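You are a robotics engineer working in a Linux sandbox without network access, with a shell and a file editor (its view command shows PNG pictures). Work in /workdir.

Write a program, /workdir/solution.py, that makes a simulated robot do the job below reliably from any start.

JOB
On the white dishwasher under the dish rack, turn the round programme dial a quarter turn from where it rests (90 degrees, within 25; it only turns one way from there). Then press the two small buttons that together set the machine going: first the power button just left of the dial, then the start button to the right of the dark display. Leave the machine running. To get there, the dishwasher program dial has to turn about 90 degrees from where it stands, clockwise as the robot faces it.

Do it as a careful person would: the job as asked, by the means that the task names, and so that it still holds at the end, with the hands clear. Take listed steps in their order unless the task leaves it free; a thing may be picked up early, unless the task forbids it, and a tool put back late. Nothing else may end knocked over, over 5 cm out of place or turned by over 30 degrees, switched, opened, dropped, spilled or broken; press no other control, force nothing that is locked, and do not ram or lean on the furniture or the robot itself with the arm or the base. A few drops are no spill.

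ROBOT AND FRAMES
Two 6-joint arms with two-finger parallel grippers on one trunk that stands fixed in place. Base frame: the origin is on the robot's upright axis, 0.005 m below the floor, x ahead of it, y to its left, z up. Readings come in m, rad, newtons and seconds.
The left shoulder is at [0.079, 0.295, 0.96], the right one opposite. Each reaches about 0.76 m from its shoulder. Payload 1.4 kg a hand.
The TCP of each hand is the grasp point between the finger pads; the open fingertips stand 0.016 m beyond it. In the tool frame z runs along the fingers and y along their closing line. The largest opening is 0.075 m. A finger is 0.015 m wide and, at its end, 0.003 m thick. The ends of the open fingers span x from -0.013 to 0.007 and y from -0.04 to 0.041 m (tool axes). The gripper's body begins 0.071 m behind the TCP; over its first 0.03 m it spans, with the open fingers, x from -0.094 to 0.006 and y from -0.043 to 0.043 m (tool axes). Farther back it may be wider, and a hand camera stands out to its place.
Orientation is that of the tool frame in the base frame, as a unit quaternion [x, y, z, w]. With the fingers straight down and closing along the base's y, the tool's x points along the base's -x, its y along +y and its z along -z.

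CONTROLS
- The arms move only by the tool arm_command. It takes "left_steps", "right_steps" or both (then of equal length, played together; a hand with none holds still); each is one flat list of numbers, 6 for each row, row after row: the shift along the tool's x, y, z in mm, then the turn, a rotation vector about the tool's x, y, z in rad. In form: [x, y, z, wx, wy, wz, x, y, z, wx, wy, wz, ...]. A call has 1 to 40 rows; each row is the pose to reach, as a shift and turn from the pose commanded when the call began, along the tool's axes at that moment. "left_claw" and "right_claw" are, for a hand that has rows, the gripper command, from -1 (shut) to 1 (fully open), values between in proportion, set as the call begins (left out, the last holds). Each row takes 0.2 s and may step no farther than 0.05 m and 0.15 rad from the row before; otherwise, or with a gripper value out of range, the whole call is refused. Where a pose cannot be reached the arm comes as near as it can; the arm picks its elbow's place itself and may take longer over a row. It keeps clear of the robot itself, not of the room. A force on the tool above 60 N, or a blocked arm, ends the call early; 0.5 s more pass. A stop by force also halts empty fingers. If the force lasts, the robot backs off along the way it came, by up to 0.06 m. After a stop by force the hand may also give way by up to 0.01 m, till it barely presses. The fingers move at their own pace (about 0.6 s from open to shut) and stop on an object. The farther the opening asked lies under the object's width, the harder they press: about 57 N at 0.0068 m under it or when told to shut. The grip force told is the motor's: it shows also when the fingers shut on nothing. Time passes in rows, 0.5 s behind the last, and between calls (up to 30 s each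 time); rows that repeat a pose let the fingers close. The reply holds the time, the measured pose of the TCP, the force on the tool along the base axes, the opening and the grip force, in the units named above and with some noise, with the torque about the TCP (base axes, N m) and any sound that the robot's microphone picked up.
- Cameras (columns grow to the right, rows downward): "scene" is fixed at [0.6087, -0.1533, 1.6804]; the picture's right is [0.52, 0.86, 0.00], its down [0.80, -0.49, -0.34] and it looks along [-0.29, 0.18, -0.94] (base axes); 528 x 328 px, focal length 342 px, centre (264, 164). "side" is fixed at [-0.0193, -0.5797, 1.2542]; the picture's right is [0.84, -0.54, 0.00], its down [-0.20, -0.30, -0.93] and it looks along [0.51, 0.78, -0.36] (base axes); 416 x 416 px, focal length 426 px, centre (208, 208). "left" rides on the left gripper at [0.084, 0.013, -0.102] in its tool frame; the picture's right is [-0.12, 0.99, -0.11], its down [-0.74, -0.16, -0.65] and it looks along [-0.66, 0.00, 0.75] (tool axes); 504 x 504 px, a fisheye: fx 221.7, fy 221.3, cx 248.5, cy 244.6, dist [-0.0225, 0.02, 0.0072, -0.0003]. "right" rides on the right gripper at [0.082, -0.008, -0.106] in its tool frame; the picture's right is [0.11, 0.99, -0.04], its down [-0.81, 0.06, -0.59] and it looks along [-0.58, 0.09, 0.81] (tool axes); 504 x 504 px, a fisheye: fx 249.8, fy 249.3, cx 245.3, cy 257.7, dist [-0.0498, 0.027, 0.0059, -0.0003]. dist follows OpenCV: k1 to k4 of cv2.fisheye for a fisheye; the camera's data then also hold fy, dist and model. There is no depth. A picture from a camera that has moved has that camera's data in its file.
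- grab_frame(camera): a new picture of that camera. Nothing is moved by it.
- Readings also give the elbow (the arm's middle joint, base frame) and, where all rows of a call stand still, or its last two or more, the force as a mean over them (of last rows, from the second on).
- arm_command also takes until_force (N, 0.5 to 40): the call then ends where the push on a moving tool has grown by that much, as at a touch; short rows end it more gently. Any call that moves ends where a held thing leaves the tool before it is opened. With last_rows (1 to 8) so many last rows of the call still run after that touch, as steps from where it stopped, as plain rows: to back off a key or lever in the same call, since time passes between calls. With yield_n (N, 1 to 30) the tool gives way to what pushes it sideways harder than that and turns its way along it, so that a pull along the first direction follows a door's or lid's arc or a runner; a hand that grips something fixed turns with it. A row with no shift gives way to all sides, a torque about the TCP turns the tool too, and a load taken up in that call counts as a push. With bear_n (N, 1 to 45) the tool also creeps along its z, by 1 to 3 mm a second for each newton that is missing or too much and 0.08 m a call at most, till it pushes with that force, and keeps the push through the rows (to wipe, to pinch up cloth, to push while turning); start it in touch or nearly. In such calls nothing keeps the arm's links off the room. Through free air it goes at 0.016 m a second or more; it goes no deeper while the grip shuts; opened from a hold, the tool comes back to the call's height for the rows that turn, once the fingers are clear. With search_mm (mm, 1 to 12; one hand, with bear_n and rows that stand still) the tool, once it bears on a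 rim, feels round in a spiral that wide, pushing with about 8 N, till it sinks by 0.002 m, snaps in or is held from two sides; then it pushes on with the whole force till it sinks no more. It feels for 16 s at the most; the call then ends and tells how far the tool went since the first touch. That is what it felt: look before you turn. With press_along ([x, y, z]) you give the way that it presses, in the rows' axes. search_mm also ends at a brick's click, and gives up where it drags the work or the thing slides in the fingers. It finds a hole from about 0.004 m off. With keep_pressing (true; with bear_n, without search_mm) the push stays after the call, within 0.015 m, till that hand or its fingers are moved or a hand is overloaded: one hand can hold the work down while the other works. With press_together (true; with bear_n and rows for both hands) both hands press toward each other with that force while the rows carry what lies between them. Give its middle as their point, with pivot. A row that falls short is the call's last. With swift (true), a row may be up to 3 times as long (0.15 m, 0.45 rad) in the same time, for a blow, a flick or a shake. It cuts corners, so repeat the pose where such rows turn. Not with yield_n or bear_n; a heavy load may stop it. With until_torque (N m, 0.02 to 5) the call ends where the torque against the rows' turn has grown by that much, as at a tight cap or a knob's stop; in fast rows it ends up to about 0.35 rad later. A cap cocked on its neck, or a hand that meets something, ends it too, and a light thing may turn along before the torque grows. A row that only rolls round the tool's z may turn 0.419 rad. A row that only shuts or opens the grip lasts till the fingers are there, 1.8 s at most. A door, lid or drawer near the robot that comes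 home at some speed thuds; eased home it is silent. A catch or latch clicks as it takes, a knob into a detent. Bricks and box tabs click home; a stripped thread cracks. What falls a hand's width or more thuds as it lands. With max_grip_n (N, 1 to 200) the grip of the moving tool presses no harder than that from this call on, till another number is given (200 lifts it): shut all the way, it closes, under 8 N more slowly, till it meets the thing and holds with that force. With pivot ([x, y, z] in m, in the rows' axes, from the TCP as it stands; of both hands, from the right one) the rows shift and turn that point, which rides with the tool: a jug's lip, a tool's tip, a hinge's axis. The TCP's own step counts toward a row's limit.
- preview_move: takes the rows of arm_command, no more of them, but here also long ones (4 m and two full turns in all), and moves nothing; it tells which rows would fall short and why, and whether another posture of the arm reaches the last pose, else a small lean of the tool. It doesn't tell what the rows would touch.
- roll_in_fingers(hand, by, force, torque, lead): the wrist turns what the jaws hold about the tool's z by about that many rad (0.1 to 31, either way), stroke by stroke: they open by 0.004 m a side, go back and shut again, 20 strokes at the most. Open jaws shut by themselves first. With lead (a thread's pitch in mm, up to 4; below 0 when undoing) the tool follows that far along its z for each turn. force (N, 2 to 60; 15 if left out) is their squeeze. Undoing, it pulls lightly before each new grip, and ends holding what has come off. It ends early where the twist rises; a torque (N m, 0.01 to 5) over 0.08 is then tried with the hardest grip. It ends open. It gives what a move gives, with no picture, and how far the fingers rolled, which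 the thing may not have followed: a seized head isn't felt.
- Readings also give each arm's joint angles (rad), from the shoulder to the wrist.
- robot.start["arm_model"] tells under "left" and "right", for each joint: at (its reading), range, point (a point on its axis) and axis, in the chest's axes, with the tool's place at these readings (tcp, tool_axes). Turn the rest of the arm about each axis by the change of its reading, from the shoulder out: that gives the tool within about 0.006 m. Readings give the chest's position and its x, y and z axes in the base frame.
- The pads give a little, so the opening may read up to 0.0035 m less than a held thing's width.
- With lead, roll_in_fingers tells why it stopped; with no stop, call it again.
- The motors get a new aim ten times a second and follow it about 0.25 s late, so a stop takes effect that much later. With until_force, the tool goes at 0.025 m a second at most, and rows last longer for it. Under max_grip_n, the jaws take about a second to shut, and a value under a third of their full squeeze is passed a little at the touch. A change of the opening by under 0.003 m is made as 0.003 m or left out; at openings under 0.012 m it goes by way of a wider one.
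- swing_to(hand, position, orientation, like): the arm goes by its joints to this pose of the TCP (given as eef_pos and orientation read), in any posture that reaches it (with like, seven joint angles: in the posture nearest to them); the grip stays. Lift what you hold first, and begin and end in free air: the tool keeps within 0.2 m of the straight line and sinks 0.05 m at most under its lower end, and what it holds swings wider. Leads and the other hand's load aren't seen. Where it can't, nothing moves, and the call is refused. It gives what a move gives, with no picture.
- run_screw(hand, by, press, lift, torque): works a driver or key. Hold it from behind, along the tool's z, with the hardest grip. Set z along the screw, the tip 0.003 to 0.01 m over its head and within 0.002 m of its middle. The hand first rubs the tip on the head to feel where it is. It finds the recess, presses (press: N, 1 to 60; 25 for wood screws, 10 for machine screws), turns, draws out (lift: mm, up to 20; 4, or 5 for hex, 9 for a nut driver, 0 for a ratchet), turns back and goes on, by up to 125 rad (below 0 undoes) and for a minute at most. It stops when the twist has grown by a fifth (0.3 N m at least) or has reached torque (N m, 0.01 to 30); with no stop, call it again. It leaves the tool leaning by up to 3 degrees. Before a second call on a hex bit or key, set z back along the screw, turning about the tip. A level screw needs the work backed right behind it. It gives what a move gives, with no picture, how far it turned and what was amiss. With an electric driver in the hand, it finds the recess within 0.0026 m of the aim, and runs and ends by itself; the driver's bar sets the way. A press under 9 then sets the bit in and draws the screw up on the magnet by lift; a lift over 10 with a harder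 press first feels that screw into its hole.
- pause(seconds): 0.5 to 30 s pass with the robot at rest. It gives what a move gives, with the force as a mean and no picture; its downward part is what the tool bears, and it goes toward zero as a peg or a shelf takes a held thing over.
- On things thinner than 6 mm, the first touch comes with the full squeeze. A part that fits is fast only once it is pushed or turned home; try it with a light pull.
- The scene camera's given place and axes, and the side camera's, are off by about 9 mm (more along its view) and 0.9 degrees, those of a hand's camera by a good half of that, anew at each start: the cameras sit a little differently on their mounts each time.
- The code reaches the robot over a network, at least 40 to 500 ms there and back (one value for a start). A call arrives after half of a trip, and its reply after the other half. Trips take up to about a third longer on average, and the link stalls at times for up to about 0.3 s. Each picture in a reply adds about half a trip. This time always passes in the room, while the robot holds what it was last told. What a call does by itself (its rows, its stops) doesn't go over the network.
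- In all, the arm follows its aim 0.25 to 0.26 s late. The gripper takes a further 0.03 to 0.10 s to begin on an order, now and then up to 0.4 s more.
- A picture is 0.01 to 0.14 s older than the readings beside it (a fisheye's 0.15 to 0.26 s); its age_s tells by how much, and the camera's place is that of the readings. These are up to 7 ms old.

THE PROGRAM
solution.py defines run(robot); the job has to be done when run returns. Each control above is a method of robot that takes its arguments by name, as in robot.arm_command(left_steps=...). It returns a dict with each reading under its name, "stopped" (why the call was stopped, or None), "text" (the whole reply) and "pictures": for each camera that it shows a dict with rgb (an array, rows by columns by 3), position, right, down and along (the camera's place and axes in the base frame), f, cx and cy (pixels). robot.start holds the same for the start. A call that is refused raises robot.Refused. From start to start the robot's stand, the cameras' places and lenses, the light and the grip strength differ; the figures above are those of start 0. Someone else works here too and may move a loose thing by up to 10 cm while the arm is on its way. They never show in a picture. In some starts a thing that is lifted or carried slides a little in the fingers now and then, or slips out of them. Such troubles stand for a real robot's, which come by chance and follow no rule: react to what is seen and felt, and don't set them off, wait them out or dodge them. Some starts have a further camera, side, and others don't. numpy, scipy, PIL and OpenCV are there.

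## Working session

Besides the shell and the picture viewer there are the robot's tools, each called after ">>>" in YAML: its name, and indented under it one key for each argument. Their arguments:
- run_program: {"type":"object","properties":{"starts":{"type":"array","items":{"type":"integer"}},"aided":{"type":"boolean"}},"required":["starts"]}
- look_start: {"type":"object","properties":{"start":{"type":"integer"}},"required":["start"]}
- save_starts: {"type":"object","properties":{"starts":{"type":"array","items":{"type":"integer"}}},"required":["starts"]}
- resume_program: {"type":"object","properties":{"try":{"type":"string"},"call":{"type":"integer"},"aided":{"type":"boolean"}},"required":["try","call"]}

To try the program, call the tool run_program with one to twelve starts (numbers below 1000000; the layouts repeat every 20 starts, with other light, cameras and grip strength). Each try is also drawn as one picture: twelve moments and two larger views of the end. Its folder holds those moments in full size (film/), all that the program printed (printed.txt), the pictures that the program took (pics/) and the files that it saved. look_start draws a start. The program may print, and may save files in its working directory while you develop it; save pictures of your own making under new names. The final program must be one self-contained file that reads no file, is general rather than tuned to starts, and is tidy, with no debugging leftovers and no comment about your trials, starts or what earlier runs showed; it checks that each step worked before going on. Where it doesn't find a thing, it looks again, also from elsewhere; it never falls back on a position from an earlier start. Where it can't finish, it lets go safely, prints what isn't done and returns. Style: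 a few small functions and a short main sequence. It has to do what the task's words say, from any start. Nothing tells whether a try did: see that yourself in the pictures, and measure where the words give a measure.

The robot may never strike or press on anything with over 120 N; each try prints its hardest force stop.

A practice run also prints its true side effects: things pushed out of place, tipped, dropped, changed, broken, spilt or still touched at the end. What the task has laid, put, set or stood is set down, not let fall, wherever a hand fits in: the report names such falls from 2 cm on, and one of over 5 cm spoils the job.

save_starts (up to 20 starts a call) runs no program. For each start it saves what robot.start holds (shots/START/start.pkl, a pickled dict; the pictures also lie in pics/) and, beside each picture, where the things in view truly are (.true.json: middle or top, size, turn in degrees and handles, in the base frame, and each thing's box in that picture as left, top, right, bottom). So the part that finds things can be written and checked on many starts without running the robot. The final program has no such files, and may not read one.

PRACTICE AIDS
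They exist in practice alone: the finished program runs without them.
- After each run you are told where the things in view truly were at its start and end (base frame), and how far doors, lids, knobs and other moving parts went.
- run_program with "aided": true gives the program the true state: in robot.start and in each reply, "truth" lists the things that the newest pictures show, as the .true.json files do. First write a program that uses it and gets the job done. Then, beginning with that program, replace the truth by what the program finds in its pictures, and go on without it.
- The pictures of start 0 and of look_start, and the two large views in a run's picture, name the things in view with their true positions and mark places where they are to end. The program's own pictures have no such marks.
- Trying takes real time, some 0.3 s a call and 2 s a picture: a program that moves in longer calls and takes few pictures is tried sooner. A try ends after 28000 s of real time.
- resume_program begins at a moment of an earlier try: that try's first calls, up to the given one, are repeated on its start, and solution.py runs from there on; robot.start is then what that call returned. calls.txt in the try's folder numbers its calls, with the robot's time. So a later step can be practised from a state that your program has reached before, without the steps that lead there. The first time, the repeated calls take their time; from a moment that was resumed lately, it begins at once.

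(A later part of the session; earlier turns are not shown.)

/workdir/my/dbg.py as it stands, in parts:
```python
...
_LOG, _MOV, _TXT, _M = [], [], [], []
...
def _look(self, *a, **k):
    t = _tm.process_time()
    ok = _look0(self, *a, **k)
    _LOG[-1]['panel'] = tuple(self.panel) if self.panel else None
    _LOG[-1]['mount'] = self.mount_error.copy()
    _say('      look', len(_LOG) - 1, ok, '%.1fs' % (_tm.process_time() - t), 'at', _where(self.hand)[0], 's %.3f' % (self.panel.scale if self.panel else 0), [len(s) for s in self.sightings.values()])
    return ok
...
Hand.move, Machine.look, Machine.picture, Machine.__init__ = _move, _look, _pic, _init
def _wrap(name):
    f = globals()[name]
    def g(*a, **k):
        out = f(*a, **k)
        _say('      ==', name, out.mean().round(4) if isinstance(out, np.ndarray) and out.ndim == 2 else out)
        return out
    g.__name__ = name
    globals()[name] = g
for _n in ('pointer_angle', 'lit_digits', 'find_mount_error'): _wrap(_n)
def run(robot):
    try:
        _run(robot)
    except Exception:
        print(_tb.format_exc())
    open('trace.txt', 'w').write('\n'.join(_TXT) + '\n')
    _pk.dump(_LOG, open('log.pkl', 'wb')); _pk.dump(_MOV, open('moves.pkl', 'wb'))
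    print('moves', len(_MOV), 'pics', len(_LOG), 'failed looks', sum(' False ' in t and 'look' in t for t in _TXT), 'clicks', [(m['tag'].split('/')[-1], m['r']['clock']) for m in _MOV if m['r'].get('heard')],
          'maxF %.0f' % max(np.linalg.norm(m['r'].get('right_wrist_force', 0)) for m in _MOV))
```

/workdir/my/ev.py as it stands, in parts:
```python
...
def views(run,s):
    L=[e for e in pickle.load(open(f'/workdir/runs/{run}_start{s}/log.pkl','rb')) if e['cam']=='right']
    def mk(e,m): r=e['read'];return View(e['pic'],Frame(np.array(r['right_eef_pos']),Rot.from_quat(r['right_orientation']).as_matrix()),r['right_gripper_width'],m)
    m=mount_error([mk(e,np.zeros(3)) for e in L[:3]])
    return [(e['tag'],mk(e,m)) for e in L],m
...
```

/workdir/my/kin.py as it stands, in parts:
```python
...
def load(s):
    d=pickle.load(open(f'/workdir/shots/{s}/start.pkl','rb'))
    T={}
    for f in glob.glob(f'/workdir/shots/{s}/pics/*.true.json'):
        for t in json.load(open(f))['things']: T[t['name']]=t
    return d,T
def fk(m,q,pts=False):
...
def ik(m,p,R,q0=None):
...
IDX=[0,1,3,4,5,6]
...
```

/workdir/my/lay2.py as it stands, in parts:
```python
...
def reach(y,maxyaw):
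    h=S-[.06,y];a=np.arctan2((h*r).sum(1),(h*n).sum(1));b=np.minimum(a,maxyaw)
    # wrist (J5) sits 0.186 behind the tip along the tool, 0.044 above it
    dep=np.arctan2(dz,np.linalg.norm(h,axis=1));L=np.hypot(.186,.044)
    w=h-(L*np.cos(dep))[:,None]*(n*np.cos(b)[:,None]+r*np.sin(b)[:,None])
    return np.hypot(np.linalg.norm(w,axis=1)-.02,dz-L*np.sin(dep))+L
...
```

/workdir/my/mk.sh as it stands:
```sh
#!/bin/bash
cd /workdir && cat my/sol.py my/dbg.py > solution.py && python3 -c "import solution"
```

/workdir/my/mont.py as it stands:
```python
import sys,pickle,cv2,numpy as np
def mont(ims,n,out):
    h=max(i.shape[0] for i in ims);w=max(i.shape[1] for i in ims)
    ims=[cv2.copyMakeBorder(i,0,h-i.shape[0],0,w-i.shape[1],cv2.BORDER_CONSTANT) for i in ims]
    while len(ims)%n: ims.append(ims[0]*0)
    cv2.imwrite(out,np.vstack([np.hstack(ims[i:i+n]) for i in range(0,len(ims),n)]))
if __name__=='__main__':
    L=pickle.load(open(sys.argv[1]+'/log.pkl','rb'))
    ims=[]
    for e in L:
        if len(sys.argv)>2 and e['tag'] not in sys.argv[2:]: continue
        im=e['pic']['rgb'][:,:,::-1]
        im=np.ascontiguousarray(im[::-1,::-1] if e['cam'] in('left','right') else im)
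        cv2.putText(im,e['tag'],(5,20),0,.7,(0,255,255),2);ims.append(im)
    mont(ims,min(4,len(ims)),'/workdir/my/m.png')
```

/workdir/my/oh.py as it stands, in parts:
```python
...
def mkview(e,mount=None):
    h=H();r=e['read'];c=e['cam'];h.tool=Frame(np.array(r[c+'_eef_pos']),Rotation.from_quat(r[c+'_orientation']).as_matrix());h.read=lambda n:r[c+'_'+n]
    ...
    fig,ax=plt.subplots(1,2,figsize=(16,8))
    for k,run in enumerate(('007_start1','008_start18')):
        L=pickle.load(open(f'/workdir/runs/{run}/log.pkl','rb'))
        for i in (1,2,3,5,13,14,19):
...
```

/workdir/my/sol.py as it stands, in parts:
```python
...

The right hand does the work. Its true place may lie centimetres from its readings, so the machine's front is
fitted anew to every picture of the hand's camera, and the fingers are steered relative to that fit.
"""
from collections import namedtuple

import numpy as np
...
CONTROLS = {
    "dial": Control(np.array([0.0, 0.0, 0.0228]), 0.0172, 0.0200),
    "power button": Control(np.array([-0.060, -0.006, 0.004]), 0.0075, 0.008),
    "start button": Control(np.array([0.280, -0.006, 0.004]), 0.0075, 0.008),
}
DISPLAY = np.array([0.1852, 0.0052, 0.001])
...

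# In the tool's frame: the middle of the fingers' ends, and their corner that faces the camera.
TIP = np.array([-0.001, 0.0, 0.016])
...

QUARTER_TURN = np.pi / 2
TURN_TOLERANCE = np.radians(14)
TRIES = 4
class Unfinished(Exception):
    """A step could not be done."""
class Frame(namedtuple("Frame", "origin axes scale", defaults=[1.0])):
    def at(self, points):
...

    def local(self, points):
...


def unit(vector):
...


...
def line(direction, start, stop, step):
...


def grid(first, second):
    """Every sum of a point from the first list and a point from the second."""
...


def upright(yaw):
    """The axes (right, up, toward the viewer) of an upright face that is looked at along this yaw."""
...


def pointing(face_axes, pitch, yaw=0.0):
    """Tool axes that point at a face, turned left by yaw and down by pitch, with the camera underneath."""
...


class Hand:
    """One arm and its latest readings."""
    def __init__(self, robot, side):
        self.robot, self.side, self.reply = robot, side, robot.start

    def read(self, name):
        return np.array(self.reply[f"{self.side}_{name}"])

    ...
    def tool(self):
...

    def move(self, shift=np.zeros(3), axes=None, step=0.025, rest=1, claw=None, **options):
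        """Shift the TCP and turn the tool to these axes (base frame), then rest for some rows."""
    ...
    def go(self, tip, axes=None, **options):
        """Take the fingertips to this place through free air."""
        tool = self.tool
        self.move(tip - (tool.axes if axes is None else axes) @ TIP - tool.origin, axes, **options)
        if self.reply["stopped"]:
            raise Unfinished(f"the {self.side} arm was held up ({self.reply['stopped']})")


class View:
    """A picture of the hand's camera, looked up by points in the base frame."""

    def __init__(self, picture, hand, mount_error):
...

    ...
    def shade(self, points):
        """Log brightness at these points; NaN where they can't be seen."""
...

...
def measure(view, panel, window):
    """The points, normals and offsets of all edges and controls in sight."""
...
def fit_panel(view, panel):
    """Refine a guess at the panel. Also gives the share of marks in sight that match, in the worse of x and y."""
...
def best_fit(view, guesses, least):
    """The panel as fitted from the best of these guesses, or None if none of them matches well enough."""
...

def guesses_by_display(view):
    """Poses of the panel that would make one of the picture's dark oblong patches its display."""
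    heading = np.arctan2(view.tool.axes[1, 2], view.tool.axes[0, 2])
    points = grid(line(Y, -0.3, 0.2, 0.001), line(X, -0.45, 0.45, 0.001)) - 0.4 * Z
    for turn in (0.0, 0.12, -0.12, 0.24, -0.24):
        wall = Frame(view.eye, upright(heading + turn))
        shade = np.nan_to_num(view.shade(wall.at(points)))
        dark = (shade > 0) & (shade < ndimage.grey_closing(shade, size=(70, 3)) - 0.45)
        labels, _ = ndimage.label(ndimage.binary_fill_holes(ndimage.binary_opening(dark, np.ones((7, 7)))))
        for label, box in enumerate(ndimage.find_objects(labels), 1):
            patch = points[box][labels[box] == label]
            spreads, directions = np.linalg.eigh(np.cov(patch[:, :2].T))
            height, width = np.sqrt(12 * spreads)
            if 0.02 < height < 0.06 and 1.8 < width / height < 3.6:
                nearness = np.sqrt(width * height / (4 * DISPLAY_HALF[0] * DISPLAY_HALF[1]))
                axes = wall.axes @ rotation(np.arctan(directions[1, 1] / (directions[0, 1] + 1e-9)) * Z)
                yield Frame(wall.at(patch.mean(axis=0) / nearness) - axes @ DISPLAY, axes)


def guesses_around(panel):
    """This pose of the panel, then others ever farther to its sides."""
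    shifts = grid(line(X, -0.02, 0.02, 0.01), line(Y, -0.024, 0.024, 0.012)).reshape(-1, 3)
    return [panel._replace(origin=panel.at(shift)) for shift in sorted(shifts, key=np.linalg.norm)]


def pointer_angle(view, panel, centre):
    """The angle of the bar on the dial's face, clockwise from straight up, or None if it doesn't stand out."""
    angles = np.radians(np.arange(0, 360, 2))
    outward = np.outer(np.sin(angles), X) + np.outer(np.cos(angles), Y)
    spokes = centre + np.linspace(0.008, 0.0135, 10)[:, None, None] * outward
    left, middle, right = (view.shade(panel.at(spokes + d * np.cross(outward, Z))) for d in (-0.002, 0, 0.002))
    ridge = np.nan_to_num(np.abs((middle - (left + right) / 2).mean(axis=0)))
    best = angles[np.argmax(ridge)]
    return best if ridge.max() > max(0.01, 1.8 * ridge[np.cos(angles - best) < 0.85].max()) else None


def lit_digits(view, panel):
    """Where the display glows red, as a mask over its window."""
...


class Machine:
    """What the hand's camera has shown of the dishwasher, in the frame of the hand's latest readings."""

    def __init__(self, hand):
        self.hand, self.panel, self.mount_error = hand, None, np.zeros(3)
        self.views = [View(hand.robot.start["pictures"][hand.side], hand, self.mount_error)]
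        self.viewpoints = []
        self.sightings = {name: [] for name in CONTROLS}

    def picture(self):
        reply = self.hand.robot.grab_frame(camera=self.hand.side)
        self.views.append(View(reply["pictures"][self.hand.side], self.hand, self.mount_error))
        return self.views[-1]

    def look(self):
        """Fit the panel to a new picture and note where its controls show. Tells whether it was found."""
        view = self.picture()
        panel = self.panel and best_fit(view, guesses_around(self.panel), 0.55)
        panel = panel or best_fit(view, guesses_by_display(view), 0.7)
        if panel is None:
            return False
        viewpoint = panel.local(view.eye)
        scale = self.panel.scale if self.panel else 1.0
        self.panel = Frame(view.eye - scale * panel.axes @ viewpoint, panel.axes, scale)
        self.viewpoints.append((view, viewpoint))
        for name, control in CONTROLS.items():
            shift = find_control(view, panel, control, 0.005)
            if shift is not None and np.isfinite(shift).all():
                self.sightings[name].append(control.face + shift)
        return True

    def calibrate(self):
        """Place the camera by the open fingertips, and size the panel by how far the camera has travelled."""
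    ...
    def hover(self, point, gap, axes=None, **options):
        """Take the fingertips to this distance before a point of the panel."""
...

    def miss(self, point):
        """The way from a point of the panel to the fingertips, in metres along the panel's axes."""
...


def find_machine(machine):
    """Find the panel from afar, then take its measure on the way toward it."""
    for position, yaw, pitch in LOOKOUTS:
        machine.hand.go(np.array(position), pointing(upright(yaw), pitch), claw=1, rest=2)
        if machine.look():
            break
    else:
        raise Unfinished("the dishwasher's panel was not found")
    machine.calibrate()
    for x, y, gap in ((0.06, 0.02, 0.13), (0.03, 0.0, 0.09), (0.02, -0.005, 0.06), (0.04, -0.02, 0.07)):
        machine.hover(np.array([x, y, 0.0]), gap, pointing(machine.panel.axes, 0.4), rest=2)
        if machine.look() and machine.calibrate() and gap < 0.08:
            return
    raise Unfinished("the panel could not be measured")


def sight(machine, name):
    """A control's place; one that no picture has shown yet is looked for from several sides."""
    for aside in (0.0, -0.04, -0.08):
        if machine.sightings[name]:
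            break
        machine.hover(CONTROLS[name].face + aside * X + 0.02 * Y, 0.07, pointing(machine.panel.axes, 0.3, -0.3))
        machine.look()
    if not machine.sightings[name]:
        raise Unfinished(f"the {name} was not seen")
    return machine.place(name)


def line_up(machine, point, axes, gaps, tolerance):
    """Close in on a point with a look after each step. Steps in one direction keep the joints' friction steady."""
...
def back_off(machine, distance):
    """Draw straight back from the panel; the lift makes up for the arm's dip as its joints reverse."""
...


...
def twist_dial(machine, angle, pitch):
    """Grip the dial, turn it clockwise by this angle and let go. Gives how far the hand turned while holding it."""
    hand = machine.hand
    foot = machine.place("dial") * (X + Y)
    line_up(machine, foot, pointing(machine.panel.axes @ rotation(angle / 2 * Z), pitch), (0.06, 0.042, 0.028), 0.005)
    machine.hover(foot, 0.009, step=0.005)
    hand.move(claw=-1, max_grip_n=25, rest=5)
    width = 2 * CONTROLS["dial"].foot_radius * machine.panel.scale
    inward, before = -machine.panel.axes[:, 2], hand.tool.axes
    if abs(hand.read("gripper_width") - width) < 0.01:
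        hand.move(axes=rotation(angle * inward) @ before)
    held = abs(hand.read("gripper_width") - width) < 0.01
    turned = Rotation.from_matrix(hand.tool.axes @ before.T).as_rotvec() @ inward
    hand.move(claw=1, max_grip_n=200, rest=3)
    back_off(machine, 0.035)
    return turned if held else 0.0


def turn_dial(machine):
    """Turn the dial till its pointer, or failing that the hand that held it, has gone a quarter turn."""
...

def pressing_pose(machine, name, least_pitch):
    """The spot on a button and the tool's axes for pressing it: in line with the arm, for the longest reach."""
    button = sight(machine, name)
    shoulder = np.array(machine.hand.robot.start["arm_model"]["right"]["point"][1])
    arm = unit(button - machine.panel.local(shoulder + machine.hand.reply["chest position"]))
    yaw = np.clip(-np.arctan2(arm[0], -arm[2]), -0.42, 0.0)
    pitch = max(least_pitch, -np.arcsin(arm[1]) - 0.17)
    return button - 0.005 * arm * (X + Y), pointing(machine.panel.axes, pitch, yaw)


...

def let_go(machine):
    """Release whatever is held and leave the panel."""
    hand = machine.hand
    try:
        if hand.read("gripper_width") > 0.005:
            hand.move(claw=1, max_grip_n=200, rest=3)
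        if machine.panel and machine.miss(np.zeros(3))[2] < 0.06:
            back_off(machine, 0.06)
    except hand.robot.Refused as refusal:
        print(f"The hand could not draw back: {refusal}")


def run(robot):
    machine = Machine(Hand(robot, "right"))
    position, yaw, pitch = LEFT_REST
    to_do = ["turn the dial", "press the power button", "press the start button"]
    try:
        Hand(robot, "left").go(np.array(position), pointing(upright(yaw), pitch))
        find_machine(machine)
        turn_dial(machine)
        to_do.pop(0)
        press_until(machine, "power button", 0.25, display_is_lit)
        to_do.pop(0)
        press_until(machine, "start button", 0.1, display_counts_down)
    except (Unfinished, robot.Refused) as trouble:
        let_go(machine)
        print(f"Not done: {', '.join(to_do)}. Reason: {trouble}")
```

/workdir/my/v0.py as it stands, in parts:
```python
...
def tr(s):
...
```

View /workdir/my/m.png

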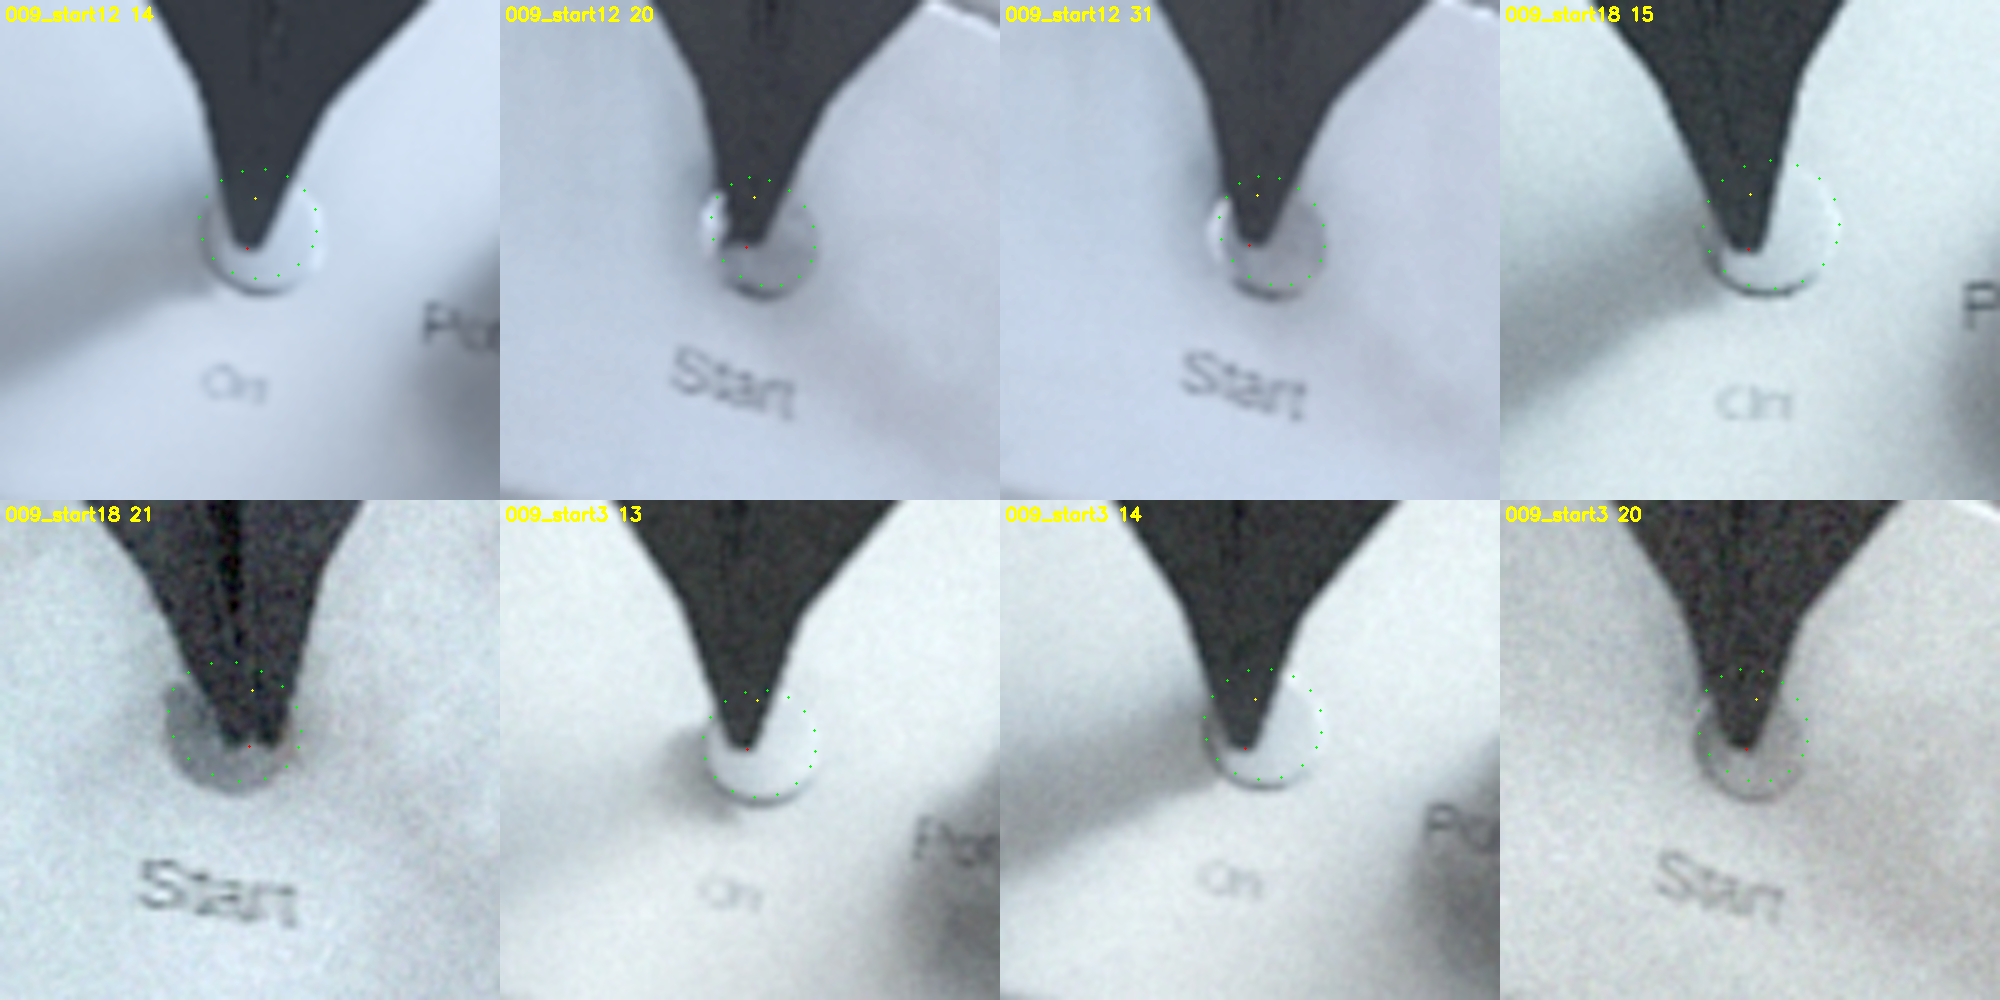

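```bash
cd /workdir/my && python3 - <<'EOF' 2>&1 | grep -v -i warn | tail -3
import pickle,cv2,numpy as np
from sol import *
from oh import mkview
ims=[]
def px(z,y): return int((z+.03)*9000),int((.14-y)*9000)
for run in ('007_start1','008_start18'):
    im=np.full((900,720,3),255,np.uint8)
    for z in np.arange(-.03,.051,.01): cv2.line(im,px(z,.04),px(z,.14),(200,200,200));cv2.putText(im,'%d'%round(z*1000),px(z,.042),0,.5,(0,0,0))
    for y in np.arange(.05,.141,.01): cv2.line(im,px(-.03,y),px(.05,y),(200,200,200));cv2.putText(im,'%d'%round(y*1000),px(-.03,y),0,.5,(0,0,0))
    L=pickle.load(open(f'/workdir/runs/{run}/log.pkl','rb'))
    for i in (1,2,3,5,13,14,19):
        v=mkview(L[i]);P=Frame(*L[i]['panel']);e=P.local(v.eye)
        ys=np.arange(.04,.16,.0004)
        pts=grid(ys[:,None]*Y,line(X,-.2,.3,.004))+.01*Z
        g=np.nanmedian(v.shade(P.at(pts)),axis=1)
        d=np.abs(np.gradient(ndimage.gaussian_filter1d(g,2)))
        for j in range(1,len(ys)-1):
            if d[j]>=d[j-1] and d[j]>d[j+1] and d[j]>.02:
                f=lambda z:px(z,e[1]+(ys[j]-e[1])*(z-e[2])/(.01-e[2]))
                cv2.line(im,f(-.03),f(.05),(0,0,200) if g[j+1]>g[j-1] else (200,0,0),1,cv2.LINE_AA)
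    ims.append(im)
cv2.imwrite('m.png',np.hstack(ims))
EOF
```

```text
(no output)
```

View /workdir/my/m.png

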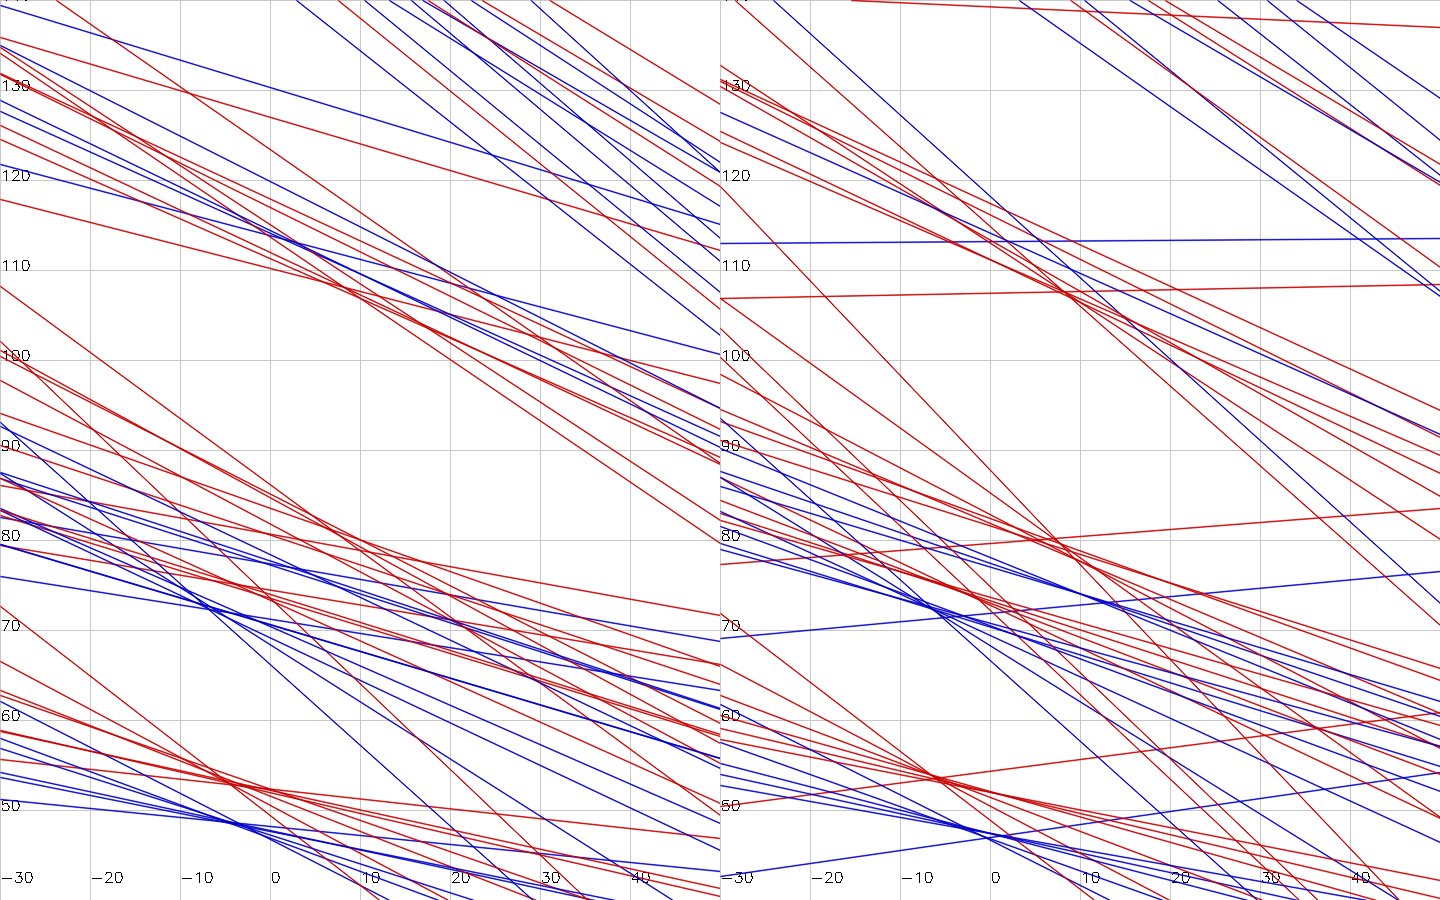

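```bash
cd /workdir/my && cat > lik.py <<'EOF'
from kin import *
from sol import *
d,T=load(0);m=d['arm_model']['left'];print(np.array(m['range']))
def sol(tip,A,q0=None):
    q,e=ik(m,tip-A@TIP,A,q0);return q,e
for p in ((0.24,0.30,1.10,1.15),(0.24,0.30,1.10,1.0),(0.24,0.30,1.06,1.1),(0.24,0.30,1.08,1.0),(0.24,0.30,1.08,0.9)):
    q,e=sol(np.array(p[:3]),pointing(upright(0),p[3]));print(p,q[IDX],round(e,4))
qr=q
for (x,dd,yaw,k) in ((-.243,.516,51.1,.924),(-.237,.511,51.9,.962),(-.19,.555,52,1.0),(-.19,.54,52,.92),(-.285,.49,52,.92),(-.24,.555,46,.95),(-.22,.555,52,1.08)):
    A=upright(np.radians(yaw));P=Frame(-A[:,0]*x-A[:,2]*dd+Z*.778*k,A,k);print('layout',x,dd,yaw,k);q=qr
    for px,py,gap,pitch,yw in ((.08,.03,.13,.4,-.6),(.15,.0,.10,.4,-.6),(.22,-.01,.07,.4,-.6),(.26,-.01,.06,.4,-.6),(.28,0,.06,.15,-.7),(.28,0,.0,.15,-.7),(.185,.04,.12,.15,-.7),(.185,.04,.12,.3,-.7)):
        q,e=sol(P.at(np.array([px,py,0]))+gap*A[:,2],pointing(A,pitch,yw),q);pts=fk(m,q,True)[2]
        print('   ',px,gap,q[IDX],round(e,4),'elbow/wrist gap',((pts[[3,4,6]]-P.origin)@A[:,2]))
EOF
python3 lik.py
```

```text
[[-2.583  3.019]
 [-1.536  2.059]
 [ 0.     0.   ]
 [ 0.035  3.054]
 [-1.536  1.536]
 [ 0.035  3.107]
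 [-2.059  2.059]]
(0.24, 0.3, 1.1, 1.15) [ 0.    -0.429  1.606  1.536  1.571  0.   ] 0.0023
(0.24, 0.3, 1.1, 1.0) [ 0.    -0.563  1.709  1.424  1.571  0.   ] 0.0
(0.24, 0.3, 1.06, 1.1) [ 0.    -0.551  1.853  1.369  1.571  0.   ] 0.0
(0.24, 0.3, 1.08, 1.0) [ 0.    -0.607  1.82   1.358  1.571  0.   ] 0.0
(0.24, 0.3, 1.08, 0.9) [ 0.    -0.705  1.897  1.279  1.571  0.   ] 0.0
layout -0.243 0.516 51.1 0.924
    0.08 0.13 [ 0.705  0.845  2.14  -0.752  2.455  0.543] 0.0 elbow/wrist gap [0.251 0.253 0.228]
    0.15 0.1 [ 0.633  1.058  1.792 -0.667  2.397  0.477] 0.0 elbow/wrist gap [0.233 0.228 0.198]
    0.22 0.07 [ 0.58   1.246  1.38  -0.473  2.353  0.434] 0.0 elbow/wrist gap [0.218 0.201 0.168]
    0.26 0.06 [ 0.568  1.374  1.08  -0.308  2.343  0.425] 0.0 elbow/wrist gap [0.214 0.192 0.158]
    0.28 0.06 [ 0.582  1.487  1.109 -0.817  2.333  0.145] 0.0 elbow/wrist gap [0.217 0.2   0.166]
    0.28 0.0 [ 0.471  1.524  1.024 -0.788  2.225  0.116] 0.0 elbow/wrist gap [0.186 0.148 0.106]
    0.185 0.12 [ 0.697  1.144  1.78  -1.118  2.446  0.182] 0.0 elbow/wrist gap [0.25  0.252 0.226]
    0.185 0.12 [ 0.676  1.038  1.767 -0.788  2.387  0.335] 0.0 elbow/wrist gap [0.244 0.244 0.218]
layout -0.237 0.511 51.9 0.962
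    0.08 0.13 [ 0.711  0.719  2.188 -0.659  2.471  0.562] 0.0 elbow/wrist gap [0.247 0.252 0.228]
    0.15 0.1 [ 0.635  0.953  1.846 -0.606  2.41   0.49 ] 0.0 elbow/wrist gap [0.231 0.227 0.198]
    0.22 0.07 [ 0.579  1.153  1.433 -0.427  2.364  0.444] 0.0 elbow/wrist gap [0.216 0.2   0.168]
    0.26 0.06 [ 0.567  1.286  1.132 -0.266  2.354  0.434] 0.0 elbow/wrist gap [0.211 0.191 0.158]
    0.28 0.06 [ 0.581  1.387  1.187 -0.793  2.346  0.149] 0.0 elbow/wrist gap [0.214 0.199 0.166]
    0.28 0.0 [ 0.47   1.42   1.115 -0.774  2.238  0.119] 0.0 elbow/wrist gap [0.184 0.147 0.106]
    0.185 0.12 [ 0.699  1.034  1.841 -1.065  2.461  0.188] 0.0 elbow/wrist gap [0.246 0.251 0.226]
    0.185 0.12 [ 0.677  0.934  1.81  -0.72   2.401  0.345] 0.0 elbow/wrist gap [0.241 0.243 0.218]
layout -0.19 0.555 52 1.0
    0.08 0.13 [ 0.58   0.531  2.408 -0.778  2.366  0.446] 0.0 elbow/wrist gap [0.269 0.26  0.228]
    0.15 0.1 [ 0.519  0.788  2.07  -0.729  2.315  0.4  ] 0.0 elbow/wrist gap [0.252 0.234 0.198]
    0.22 0.07 [ 0.477  0.985  1.675 -0.551  2.28   0.371] 0.0 elbow/wrist gap [0.237 0.207 0.168]
    0.26 0.06 [ 0.473  1.101  1.414 -0.407  2.275  0.368] 0.0 elbow/wrist gap [0.233 0.197 0.158]
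    0.28 0.06 [ 0.486  1.208  1.467 -0.91   2.255  0.124] 0.0 elbow/wrist gap [0.235 0.206 0.166]
    0.28 0.0 [ 0.372  1.249  1.372 -0.871  2.143  0.097] 0.0 elbow/wrist gap [0.204 0.154 0.106]
    0.185 0.12 [ 0.592  0.865  2.073 -1.154  2.358  0.152] 0.0 elbow/wrist gap [0.266 0.258 0.226]
    0.185 0.12 [ 0.57   0.758  2.031 -0.809  2.305  0.283] 0.0 elbow/wrist gap [0.263 0.25  0.218]
layout -0.19 0.54 52 0.92
    0.08 0.13 [ 0.626  0.796  2.399 -1.006  2.404  0.484] 0.0 elbow/wrist gap [0.259 0.257 0.228]
    0.15 0.1 [ 0.553  0.986  2.072 -0.912  2.344  0.426] 0.0 elbow/wrist gap [0.24  0.232 0.198]
    0.22 0.07 [ 0.503  1.129  1.718 -0.726  2.301  0.389] 0.0 elbow/wrist gap [0.225 0.205 0.168]
    0.26 0.06 [ 0.495  1.213  1.494 -0.589  2.294  0.383] 0.0 elbow/wrist gap [0.222 0.195 0.158]
    0.28 0.06 [ 0.509  1.352  1.495 -1.079  2.277  0.129] 0.0 elbow/wrist gap [0.224 0.204 0.166]
    0.28 0.0 [ 0.388  1.384  1.413 -1.045  2.158  0.101] 0.0 elbow/wrist gap [0.191 0.153 0.106]
    0.185 0.12 [ 0.628  1.084  2.056 -1.348  2.394  0.164] 0.0 elbow/wrist gap [0.258 0.256 0.226]
    0.185 0.12 [ 0.604  0.953  2.057 -1.017  2.337  0.302] 0.0 elbow/wrist gap [0.253 0.247 0.218]
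layout -0.285 0.49 52 0.92
    0.08 0.13 [ 0.756  0.917  1.937 -0.567  2.506  0.611] 0.0 elbow/wrist gap [0.238 0.25  0.228]
    0.15 0.1 [ 0.68   1.143  1.571 -0.488  2.448  0.533] 0.0 elbow/wrist gap [0.221 0.224 0.198]
    0.22 0.07 [ 0.623  1.37   1.091 -0.274  2.402  0.481] 0.0 elbow/wrist gap [0.205 0.197 0.168]
    0.26 0.06 [ 0.608  1.58   0.63  -0.033  2.389  0.469] 0.0 elbow/wrist gap [0.201 0.188 0.158]
    0.28 0.06 [ 0.622  1.661  0.712 -0.583  2.388  0.162] 0.0 elbow/wrist gap [0.205 0.196 0.166]
    0.28 0.0 [ 0.517  1.711  0.61  -0.551  2.285  0.131] 0.0 elbow/wrist gap [0.176 0.144 0.106]
    0.185 0.12 [ 0.739  1.225  1.559 -0.96   2.501  0.204] 0.0 elbow/wrist gap [0.237 0.248 0.226]
    0.185 0.12 [ 0.718  1.131  1.539 -0.624  2.439  0.374] 0.0 elbow/wrist gap [0.231 0.24  0.218]
layout -0.24 0.555 46 0.95
    0.08 0.13 [ 0.66   0.825  2.051 -0.728  2.346  0.427] 0.0 elbow/wrist gap [0.275 0.261 0.228]
    0.15 0.1 [ 0.612  1.064  1.66  -0.601  2.305  0.392] 0.0 elbow/wrist gap [0.259 0.235 0.198]
    0.22 0.07 [ 0.576  1.3    1.161 -0.354  2.274  0.367] 0.0 elbow/wrist gap [0.245 0.207 0.168]
    0.26 0.06 [ 0.572  1.498  0.726 -0.119  2.271  0.364] 0.0 elbow/wrist gap [0.242 0.197 0.158]
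    0.28 0.06 [ 0.583  1.574  0.808 -0.618  2.248  0.122] 0.0 elbow/wrist gap [0.245 0.206 0.166]
    0.28 0.0 [ 0.482  1.683  0.571 -0.505  2.148  0.099] 0.0 elbow/wrist gap [0.218 0.154 0.106]
    0.185 0.12 [ 0.673  1.132  1.663 -1.015  2.336  0.146] 0.0 elbow/wrist gap [0.273 0.26  0.226]
    0.185 0.12 [ 0.655  1.043  1.631 -0.701  2.287  0.273] 0.0 elbow/wrist gap [0.27  0.251 0.218]
layout -0.22 0.555 52 1.08
    0.08 0.13 [ 0.588  0.392  2.21  -0.436  2.373  0.453] 0.0 elbow/wrist gap [0.273 0.259 0.228]
    0.15 0.1 [ 0.533  0.701  1.857 -0.422  2.327  0.41 ] 0.0 elbow/wrist gap [0.257 0.233 0.198]
    0.22 0.07 [ 0.494  0.971  1.384 -0.238  2.294  0.383] 0.0 elbow/wrist gap [0.242 0.205 0.168]
    0.26 0.06 [ 0.49   1.156  1.011 -0.052  2.29   0.379] 0.0 elbow/wrist gap [0.237 0.196 0.158]
    0.28 0.06 [ 0.503  1.204  1.15  -0.586  2.271  0.128] 0.0 elbow/wrist gap [0.239 0.205 0.166]
    0.28 0.0 [ 0.398  1.261  1.032 -0.541  2.169  0.103] 0.0 elbow/wrist gap [0.211 0.152 0.106]
    0.185 0.12 [ 0.599  0.754  1.871 -0.839  2.365  0.155] 0.0 elbow/wrist gap [0.269 0.258 0.226]
    0.185 0.12 [ 0.579  0.691  1.783 -0.491  2.314  0.288] 0.0 elbow/wrist gap [0.266 0.249 0.218]
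```

```bash
cd /workdir && cp my/sol_v1.py my/sol.py && python3 - <<'EOF'
s=open('my/sol.py').read()
def rep(a,b):
    global s
    assert s.count(a)==1,(s.count(a),a)
    s=s.replace(a,b)
def between(a,b,new):
    global s
    i=s.index(a);j=s.index(b,i) if b else len(s)
    s=s[:i]+new+s[j:]
rep('''The right hand does the work. Its true place may lie centimetres from its readings, so the machine's front is
fitted anew to every picture of the hand's camera, and the fingers are steered relative to that fit.
"""
from collections import namedtuple
''','''The right hand does the work; the left one takes over the start button where it reaches it better. A hand's true
place may lie centimetres from its readings, so the machine's front is fitted anew to every picture of the hand's
camera, and the fingers are steered relative to that fit.
"""
from collections import namedtuple
from itertools import chain
''')
between("# In the tool's frame: the middle","QUARTER_TURN =",'''# In the tool's frame: the middle of the fingers' ends, their corner that faces the camera, and the wrist.
TIP = np.array([-0.001, 0.0, 0.016])
TIP_CORNER = np.array([0.006, 0.0, 0.016])
WRIST = np.array([-0.044, 0.0, -0.17])
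TIP_THICKNESS = 0.0045
EASY_REACH = 0.57  # from the shoulder to the wrist

# Places (position, yaw, pitch) close to the robot: where an idle hand waits, and from where the right one searches.
RESTS = {"left": ((0.24, 0.30, 1.08), 0.0, 1.0), "right": ((0.24, -0.20, 1.05), 0.5, 1.0)}
LOOKOUTS = (
    ((0.34, -0.04, 0.89), 0.78, 0.38),
    ((0.36, -0.06, 0.93), 0.70, 0.40),
    ((0.33, -0.01, 0.86), 0.90, 0.50),
    ((0.36, -0.08, 0.90), 0.50, 0.45),
    ((0.30, 0.00, 0.92), 1.10, 0.45),
)
# Stations (x, y, gap, yaw) before the panel at which a hand takes its measure.
APPROACHES = {
    "left": ((0.0, 0.03, 0.16, -0.6), (0.09, 0.0, 0.10, -0.6), (0.12, -0.005, 0.07, -0.6), (0.14, 0.01, 0.06, -0.6)),
    "right": ((0.06, 0.02, 0.13, 0.0), (0.03, 0.0, 0.09, 0.0), (0.02, -0.005, 0.06, 0.0), (0.04, -0.02, 0.07, 0.0)),
}

''')
rep('''            raise Unfinished(f"the {self.side} arm was held up ({self.reply['stopped']})")
''','''            raise Unfinished(f"the {self.side} arm was held up ({self.reply['stopped']})")

    def visit(self, position, yaw, pitch):
        self.go(np.array(position), pointing(upright(yaw), pitch), claw=1, rest=2)
''')
rep('''        self.robot, self.side, self.reply = robot, side, robot.start
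''','''        self.robot, self.side, self.reply = robot, side, robot.start
        self.shoulder = np.add(robot.start["arm_model"][side]["point"][1], robot.start["chest position"])
''')
rep('''def guesses_by_display(view):
    """Poses of the panel that would make one of the picture's dark oblong patches its display."""
    heading = np.arctan2(view.tool.axes[1, 2], view.tool.axes[0, 2])
''','''def guesses_by_display(view, inward):
    """Poses of the panel, roughly square to this direction, that would make a dark oblong patch its display."""
    heading = np.arctan2(inward[1], inward[0])
''')
between("def guesses_around","def pointer_angle",'''def guesses_around(panel):
    """Poses of the panel ever farther to the sides of this one."""
    shifts = grid(line(X, -0.02, 0.02, 0.01), line(Y, -0.024, 0.024, 0.012)).reshape(-1, 3)
    return [panel._replace(origin=panel.at(shift)) for shift in sorted(shifts, key=np.linalg.norm)[1:]]


def locate_panel(view, expected):
    if expected is None:
        return best_fit(view, guesses_by_display(view, view.tool.axes[:, 2]), 0.7)
    guesses = chain([expected], guesses_by_display(view, -expected.axes[:, 2]), guesses_around(expected))
    return best_fit(view, guesses, 0.55)


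''')
between("    def __init__(self, hand):\n        self.hand, self.panel","    def picture(self)",'''    def __init__(self, hand):
        self.panel = None
        self.sightings = {name: [] for name in CONTROLS}
        self.use(hand)

    def use(self, hand):
        self.hand, self.mount_error, self.viewpoints = hand, np.zeros(3), []
        self.views = [View(hand.robot.start["pictures"][hand.side], hand, self.mount_error)]

''')
rep('''        panel = self.panel and best_fit(view, guesses_around(self.panel), 0.55)
        panel = panel or best_fit(view, guesses_by_display(view), 0.7)
''','''        panel = locate_panel(view, self.panel)
''')
between("def find_machine","def sight",'''def find_machine(machine):
    for lookout in LOOKOUTS:
        machine.hand.visit(*lookout)
        if machine.look():
            return
    raise Unfinished("the dishwasher's panel was not found")


def take_measure(machine):
    """Calibrate the hand's camera and the panel's size on the way toward the panel."""
    for x, y, gap, yaw in APPROACHES[machine.hand.side]:
        machine.hover(np.array([x, y, 0.0]), gap, pointing(machine.panel.axes, 0.4, yaw), rest=2)
        if machine.look() and machine.calibrate() and gap < 0.08:
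            return
    raise Unfinished("the panel could not be measured")


''')
rep("machine.hover(foot, 0.009, step=0.005)","machine.hover(foot, 0.008, step=0.005)")
between("def pressing_pose","def let_go",'''def pressing_pose(machine, hand, name, least_pitch):
    """The spot on a button and the tool's axes for pressing it: in line with the arm, for the longest reach."""
    button = sight(machine, name)
    arm = unit(button - machine.panel.local(hand.shoulder))
    yaw = np.clip(-np.arctan2(arm[0], -arm[2]), -0.7, 0.0)
    pitch = max(least_pitch, -np.arcsin(arm[1]) - 0.18)
    return button - arm * [0.002, 0.012, 0.0], pointing(machine.panel.axes, pitch, yaw)


def stretch(machine, hand, name):
    """How far this hand's wrist would be from its shoulder while it presses the button."""
    spot, axes = pressing_pose(machine, hand, name, 0.0)
    return np.linalg.norm(machine.panel.at(spot) + axes @ (WRIST - TIP) - hand.shoulder)


def choose_hand(machine, other, name):
    """Let the other hand take over if the button is at the end of this one's reach and easier for the other."""
    if stretch(machine, machine.hand, name) > max(EASY_REACH, stretch(machine, other, name) + 0.005):
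        machine.hand.visit(*RESTS[machine.hand.side])
        machine.use(other)
        take_measure(machine)


def creep(machine, spot, steps, force):
    """Edge toward a spot till something clicks or pushes back with this force. Tells whether it clicked."""
    hand, axes = machine.hand, machine.panel.axes
    for _ in range(steps):
        if hand.reply["stopped"] or hand.read("wrist_force") @ axes[:, 2] > force:
            break
        hand.move(axes @ (-0.3 * machine.miss(spot) * (X + Y) - 0.0012 * Z), rest=0)
        if "click" in str(hand.reply.get("heard")):
            return True
    return False


def press(machine, name, least_pitch):
    """Push a button home once with the shut fingertips, and draw back."""
    machine.hand.move(claw=-1)
    spot, axes = pressing_pose(machine, machine.hand, name, least_pitch)
    line_up(machine, spot, axes, (0.06, 0.038, 0.022, 0.009), 0.004)
    if creep(machine, spot, 18, 30):
        creep(machine, spot, 2, 15)
    back_off(machine, 0.06)


def read_display(machine, gap):
    """The lit digits, seen with the fingers above the display so that they don't cover it."""
    yaw = APPROACHES[machine.hand.side][-1][-1] - 0.1
    for aside in (0.03, 0.08, 0.0):
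        machine.hover(DISPLAY + 0.035 * Y - aside * X, gap, pointing(machine.panel.axes, 0.3, yaw), rest=2)
        if machine.look():
            return lit_digits(machine.views[-1], machine.panel)
    raise Unfinished("the display was not seen")


def display_is_lit(machine):
    return read_display(machine, 0.08).mean() > 0.05


def display_counts_down(machine):
    """Watch from a place clear of the machine whether the digits change."""
    first = read_display(machine, 0.11)
    for _ in range(5):
        machine.hand.robot.pause(seconds=1.5)
        changed = ndimage.binary_opening(first ^ lit_digits(machine.picture(), machine.panel), np.ones((3, 3)))
        if changed.mean() > 0.01:
            return True
    return False


def press_until(machine, name, least_pitch, worked):
    for _ in range(TRIES):
        press(machine, name, least_pitch)
        if worked(machine):
            return
    raise Unfinished(f"the display did not answer the {name}")


''')
between("def run(robot)",None,'''def run(robot):
    left, machine = Hand(robot, "left"), Machine(Hand(robot, "right"))
    to_do = ["turn the dial", "press the power button", "press the start button"]
    try:
        left.visit(*RESTS["left"])
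        find_machine(machine)
        take_measure(machine)
        turn_dial(machine)
        to_do.pop(0)
        press_until(machine, "power button", 0.25, display_is_lit)
        to_do.pop(0)
        choose_hand(machine, left, "start button")
        press_until(machine, "start button", 0.1, display_counts_down)
    except (Unfinished, robot.Refused) as trouble:
        let_go(machine)
        print(f"Not done: {', '.join(to_do)}. Reason: {trouble}")
''')
open('my/sol.py','w').write(s)
d=open('my/dbg.py').read()
d=d.replace("    t = _tm.process_time()\n","    t = _tm.process_time(); _SH.clear()\n").replace("ok, '%.1fs'","ok, 'sh %.2f/%d' % (max(_SH, default=0), len(_SH)), '%.1fs'")
d=d.replace("def _wrap(name):","_SH, _fit0, _ALL = [], fit_panel, []\ndef fit_panel(*a):\n    o = _fit0(*a); _SH.append(o[0]); return o\ndef _wrap(name):")
d=d.replace("    _LOG[-1]['mount']","    _ALL.append(max(_SH, default=0))\n    _LOG[-1]['mount']")
d=d.replace("'find_mount_error'):","'find_mount_error', 'stretch'):")
d=d.replace("'maxF %.0f' % max(np.linalg.norm(m['r'].get('right_wrist_force', 0)) for m in _MOV))","'maxF %.0f' % max(np.linalg.norm(m['r'].get(h + '_wrist_force', 0)) for m in _MOV for h in ('left', 'right')), 'min share %.2f' % min(_ALL), _M[0].hand.side, 'OOR', sum('out of reach' in t for t in _TXT))")
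open('my/dbg.py','w').write(d)
EOF
my/mk.sh
```

```text
(no output)
```

>>> run_program:
  starts: [12,18,4]

```text
start 12: the program ran to its end; ended at 125 s after 90 calls; force stops 0; side effects: none; picture: runs/010_start12/film.png
truly, at the start (base frame, m): dishwasher program dial middle [0.507, 0.241, 0.718], turned to 0.0 degrees (shut 0.0, open 240.0); dishwasher power button middle [0.469, 0.282, 0.713], slid to -0.0 (shut 0.0, open 0.002); red cup middle [0.549, 0.348, 0.89], turned -129.0 degrees; water glass middle [0.539, 0.447, 0.901], turned -129.0 degrees; water glass middle [0.594, 0.516, 0.901], turned -129.0 degrees; dish rack middle [0.657, 0.431, 0.891], turned -129.0 degrees
truly, at the end (base frame, m): dishwasher program dial middle [0.507, 0.241, 0.718], turned to 88.2 degrees (shut 0.0, open 240.0); dishwasher power button middle [0.469, 0.282, 0.713], slid to -0.0 (shut 0.0, open 0.002); dishwasher start button middle [0.714, 0.085, 0.713], slid to -0.0 (shut 0.0, open 0.002); red cup middle [0.549, 0.348, 0.89], turned -129.0 degrees; dishwasher door middle [0.563, 0.251, 0.432], turned to -0.0 degrees (shut 0.0, open 88.0); dish rack middle [0.657, 0.431, 0.891], turned -129.0 degrees; water glass middle [0.539, 0.447, 0.901], turned -129.0 degrees
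truly, parts that move: dishwasher program dial turns from 0 (shut) to 240 (open) degrees: 0 at the start, 0 to 88.2 on the way, 88.2 at the end; dishwasher power button slides from 0 (shut) to 2 (open) mm: -0 at the start, -0 to 1.9 on the way, -0 at the end; dishwasher door turns from 0 (shut) to 88 (open) degrees: -0 at the start, -0 to -0 on the way, -0 at the end; dishwasher start button slides from 0 (shut) to 2 (open) mm: -0 at the start, -0 to 1 on the way, -0 at the end
moves 62 pics 28 failed looks 0 clicks [('twist_dial', 33.2), ('creep', 55.0), ('creep', 116.8)] maxF 19 min share 0.70 left OOR 0

start 18: the program ran to its end; ended at 249 s after 212 calls; force stops 0; side effects: none; picture: runs/010_start18/film.png
truly, at the start (base frame, m): dishwasher program dial middle [0.495, 0.247, 0.743], turned to 0.0 degrees (shut 0.0, open 240.0); dishwasher power button middle [0.455, 0.29, 0.737], slid to -0.0 (shut 0.0, open 0.002); dishwasher start button middle [0.712, 0.088, 0.737], slid to -0.0 (shut 0.0, open 0.002); red cup middle [0.538, 0.359, 0.921], turned -128.0 degrees; water glass middle [0.527, 0.462, 0.933], turned -128.0 degrees; dish rack middle [0.649, 0.447, 0.922], turned -128.0 degrees; water glass middle [0.583, 0.534, 0.933], turned -128.0 degrees
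truly, at the end (base frame, m): dishwasher program dial middle [0.495, 0.247, 0.743], turned to 88.2 degrees (shut 0.0, open 240.0); dishwasher power button middle [0.455, 0.29, 0.737], slid to -0.0 (shut 0.0, open 0.002); dishwasher start button middle [0.712, 0.088, 0.737], slid to -0.0 (shut 0.0, open 0.002); red cup middle [0.538, 0.359, 0.921], turned -128.0 degrees; dishwasher door middle [0.553, 0.259, 0.445], turned to -0.0 degrees (shut 0.0, open 88.0); dish rack middle [0.649, 0.447, 0.922], turned -128.0 degrees; water glass middle [0.527, 0.462, 0.933], turned -128.0 degrees
truly, parts that move: dishwasher program dial turns from 0 (shut) to 240 (open) degrees: 0 at the start, 0 to 88.4 on the way, 88.2 at the end; dishwasher power button slides from 0 (shut) to 2 (open) mm: -0 at the start, -0 to 1.9 on the way, -0 at the end; dishwasher start button slides from 0 (shut) to 2 (open) mm: -0 at the start, -0 to 0.1 on the way, -0 at the end; dishwasher door turns from 0 (shut) to 88 (open) degrees: -0 at the start, -0 to -0 on the way, -0 at the end
Not done: press the start button. Reason: the display did not answer the start button
moves 135 pics 58 failed looks 0 clicks [('twist_dial', 32.7), ('creep', 54.7)] maxF 18 min share 0.62 left OOR 1

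start 4: the program ran to its end; ended at 113 s after 72 calls; force stops 0; side effects: none; picture: runs/010_start4/film.png
truly, at the start (base frame, m): dishwasher program dial middle [0.578, 0.177, 0.744], turned to 0.0 degrees (shut 0.0, open 240.0); dishwasher power button middle [0.544, 0.225, 0.738], slid to -0.0 (shut 0.0, open 0.002); dishwasher start button middle [0.768, -0.01, 0.738], slid to -0.0 (shut 0.0, open 0.002); red cup middle [0.636, 0.281, 0.921], turned -136.0 degrees; water glass middle [0.639, 0.383, 0.933], turned -136.0 degrees; water glass middle [0.705, 0.446, 0.933], turned -136.0 degrees; dish rack middle [0.757, 0.351, 0.922], turned -136.0 degrees
truly, at the end (base frame, m): dishwasher program dial middle [0.578, 0.177, 0.744], turned to 88.9 degrees (shut 0.0, open 240.0); dishwasher power button middle [0.544, 0.225, 0.738], slid to -0.0 (shut 0.0, open 0.002); dishwasher start button middle [0.768, -0.01, 0.738], slid to -0.0 (shut 0.0, open 0.002); red cup middle [0.636, 0.281, 0.921], turned -136.0 degrees; dishwasher door middle [0.636, 0.18, 0.449], turned to -0.0 degrees (shut 0.0, open 88.0); dish rack middle [0.757, 0.351, 0.922], turned -136.0 degrees; water glass middle [0.639, 0.383, 0.933], turned -136.0 degrees
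truly, parts that move: dishwasher program dial turns from 0 (shut) to 240 (open) degrees: 0 at the start, 0 to 88.9 on the way, 88.9 at the end; dishwasher power button slides from 0 (shut) to 2 (open) mm: -0 at the start, -0 to 1.9 on the way, -0 at the end; dishwasher start button slides from 0 (shut) to 2 (open) mm: -0 at the start, -0 to 1.7 on the way, -0 at the end; dishwasher door turns from 0 (shut) to 88 (open) degrees: -0 at the start, -0 to -0 on the way, -0 at the end
moves 51 pics 21 failed looks 0 clicks [('twist_dial', 37.9), ('creep', 65.3), ('creep', 102.7)] maxF 22 min share 0.80 right OOR 0
```

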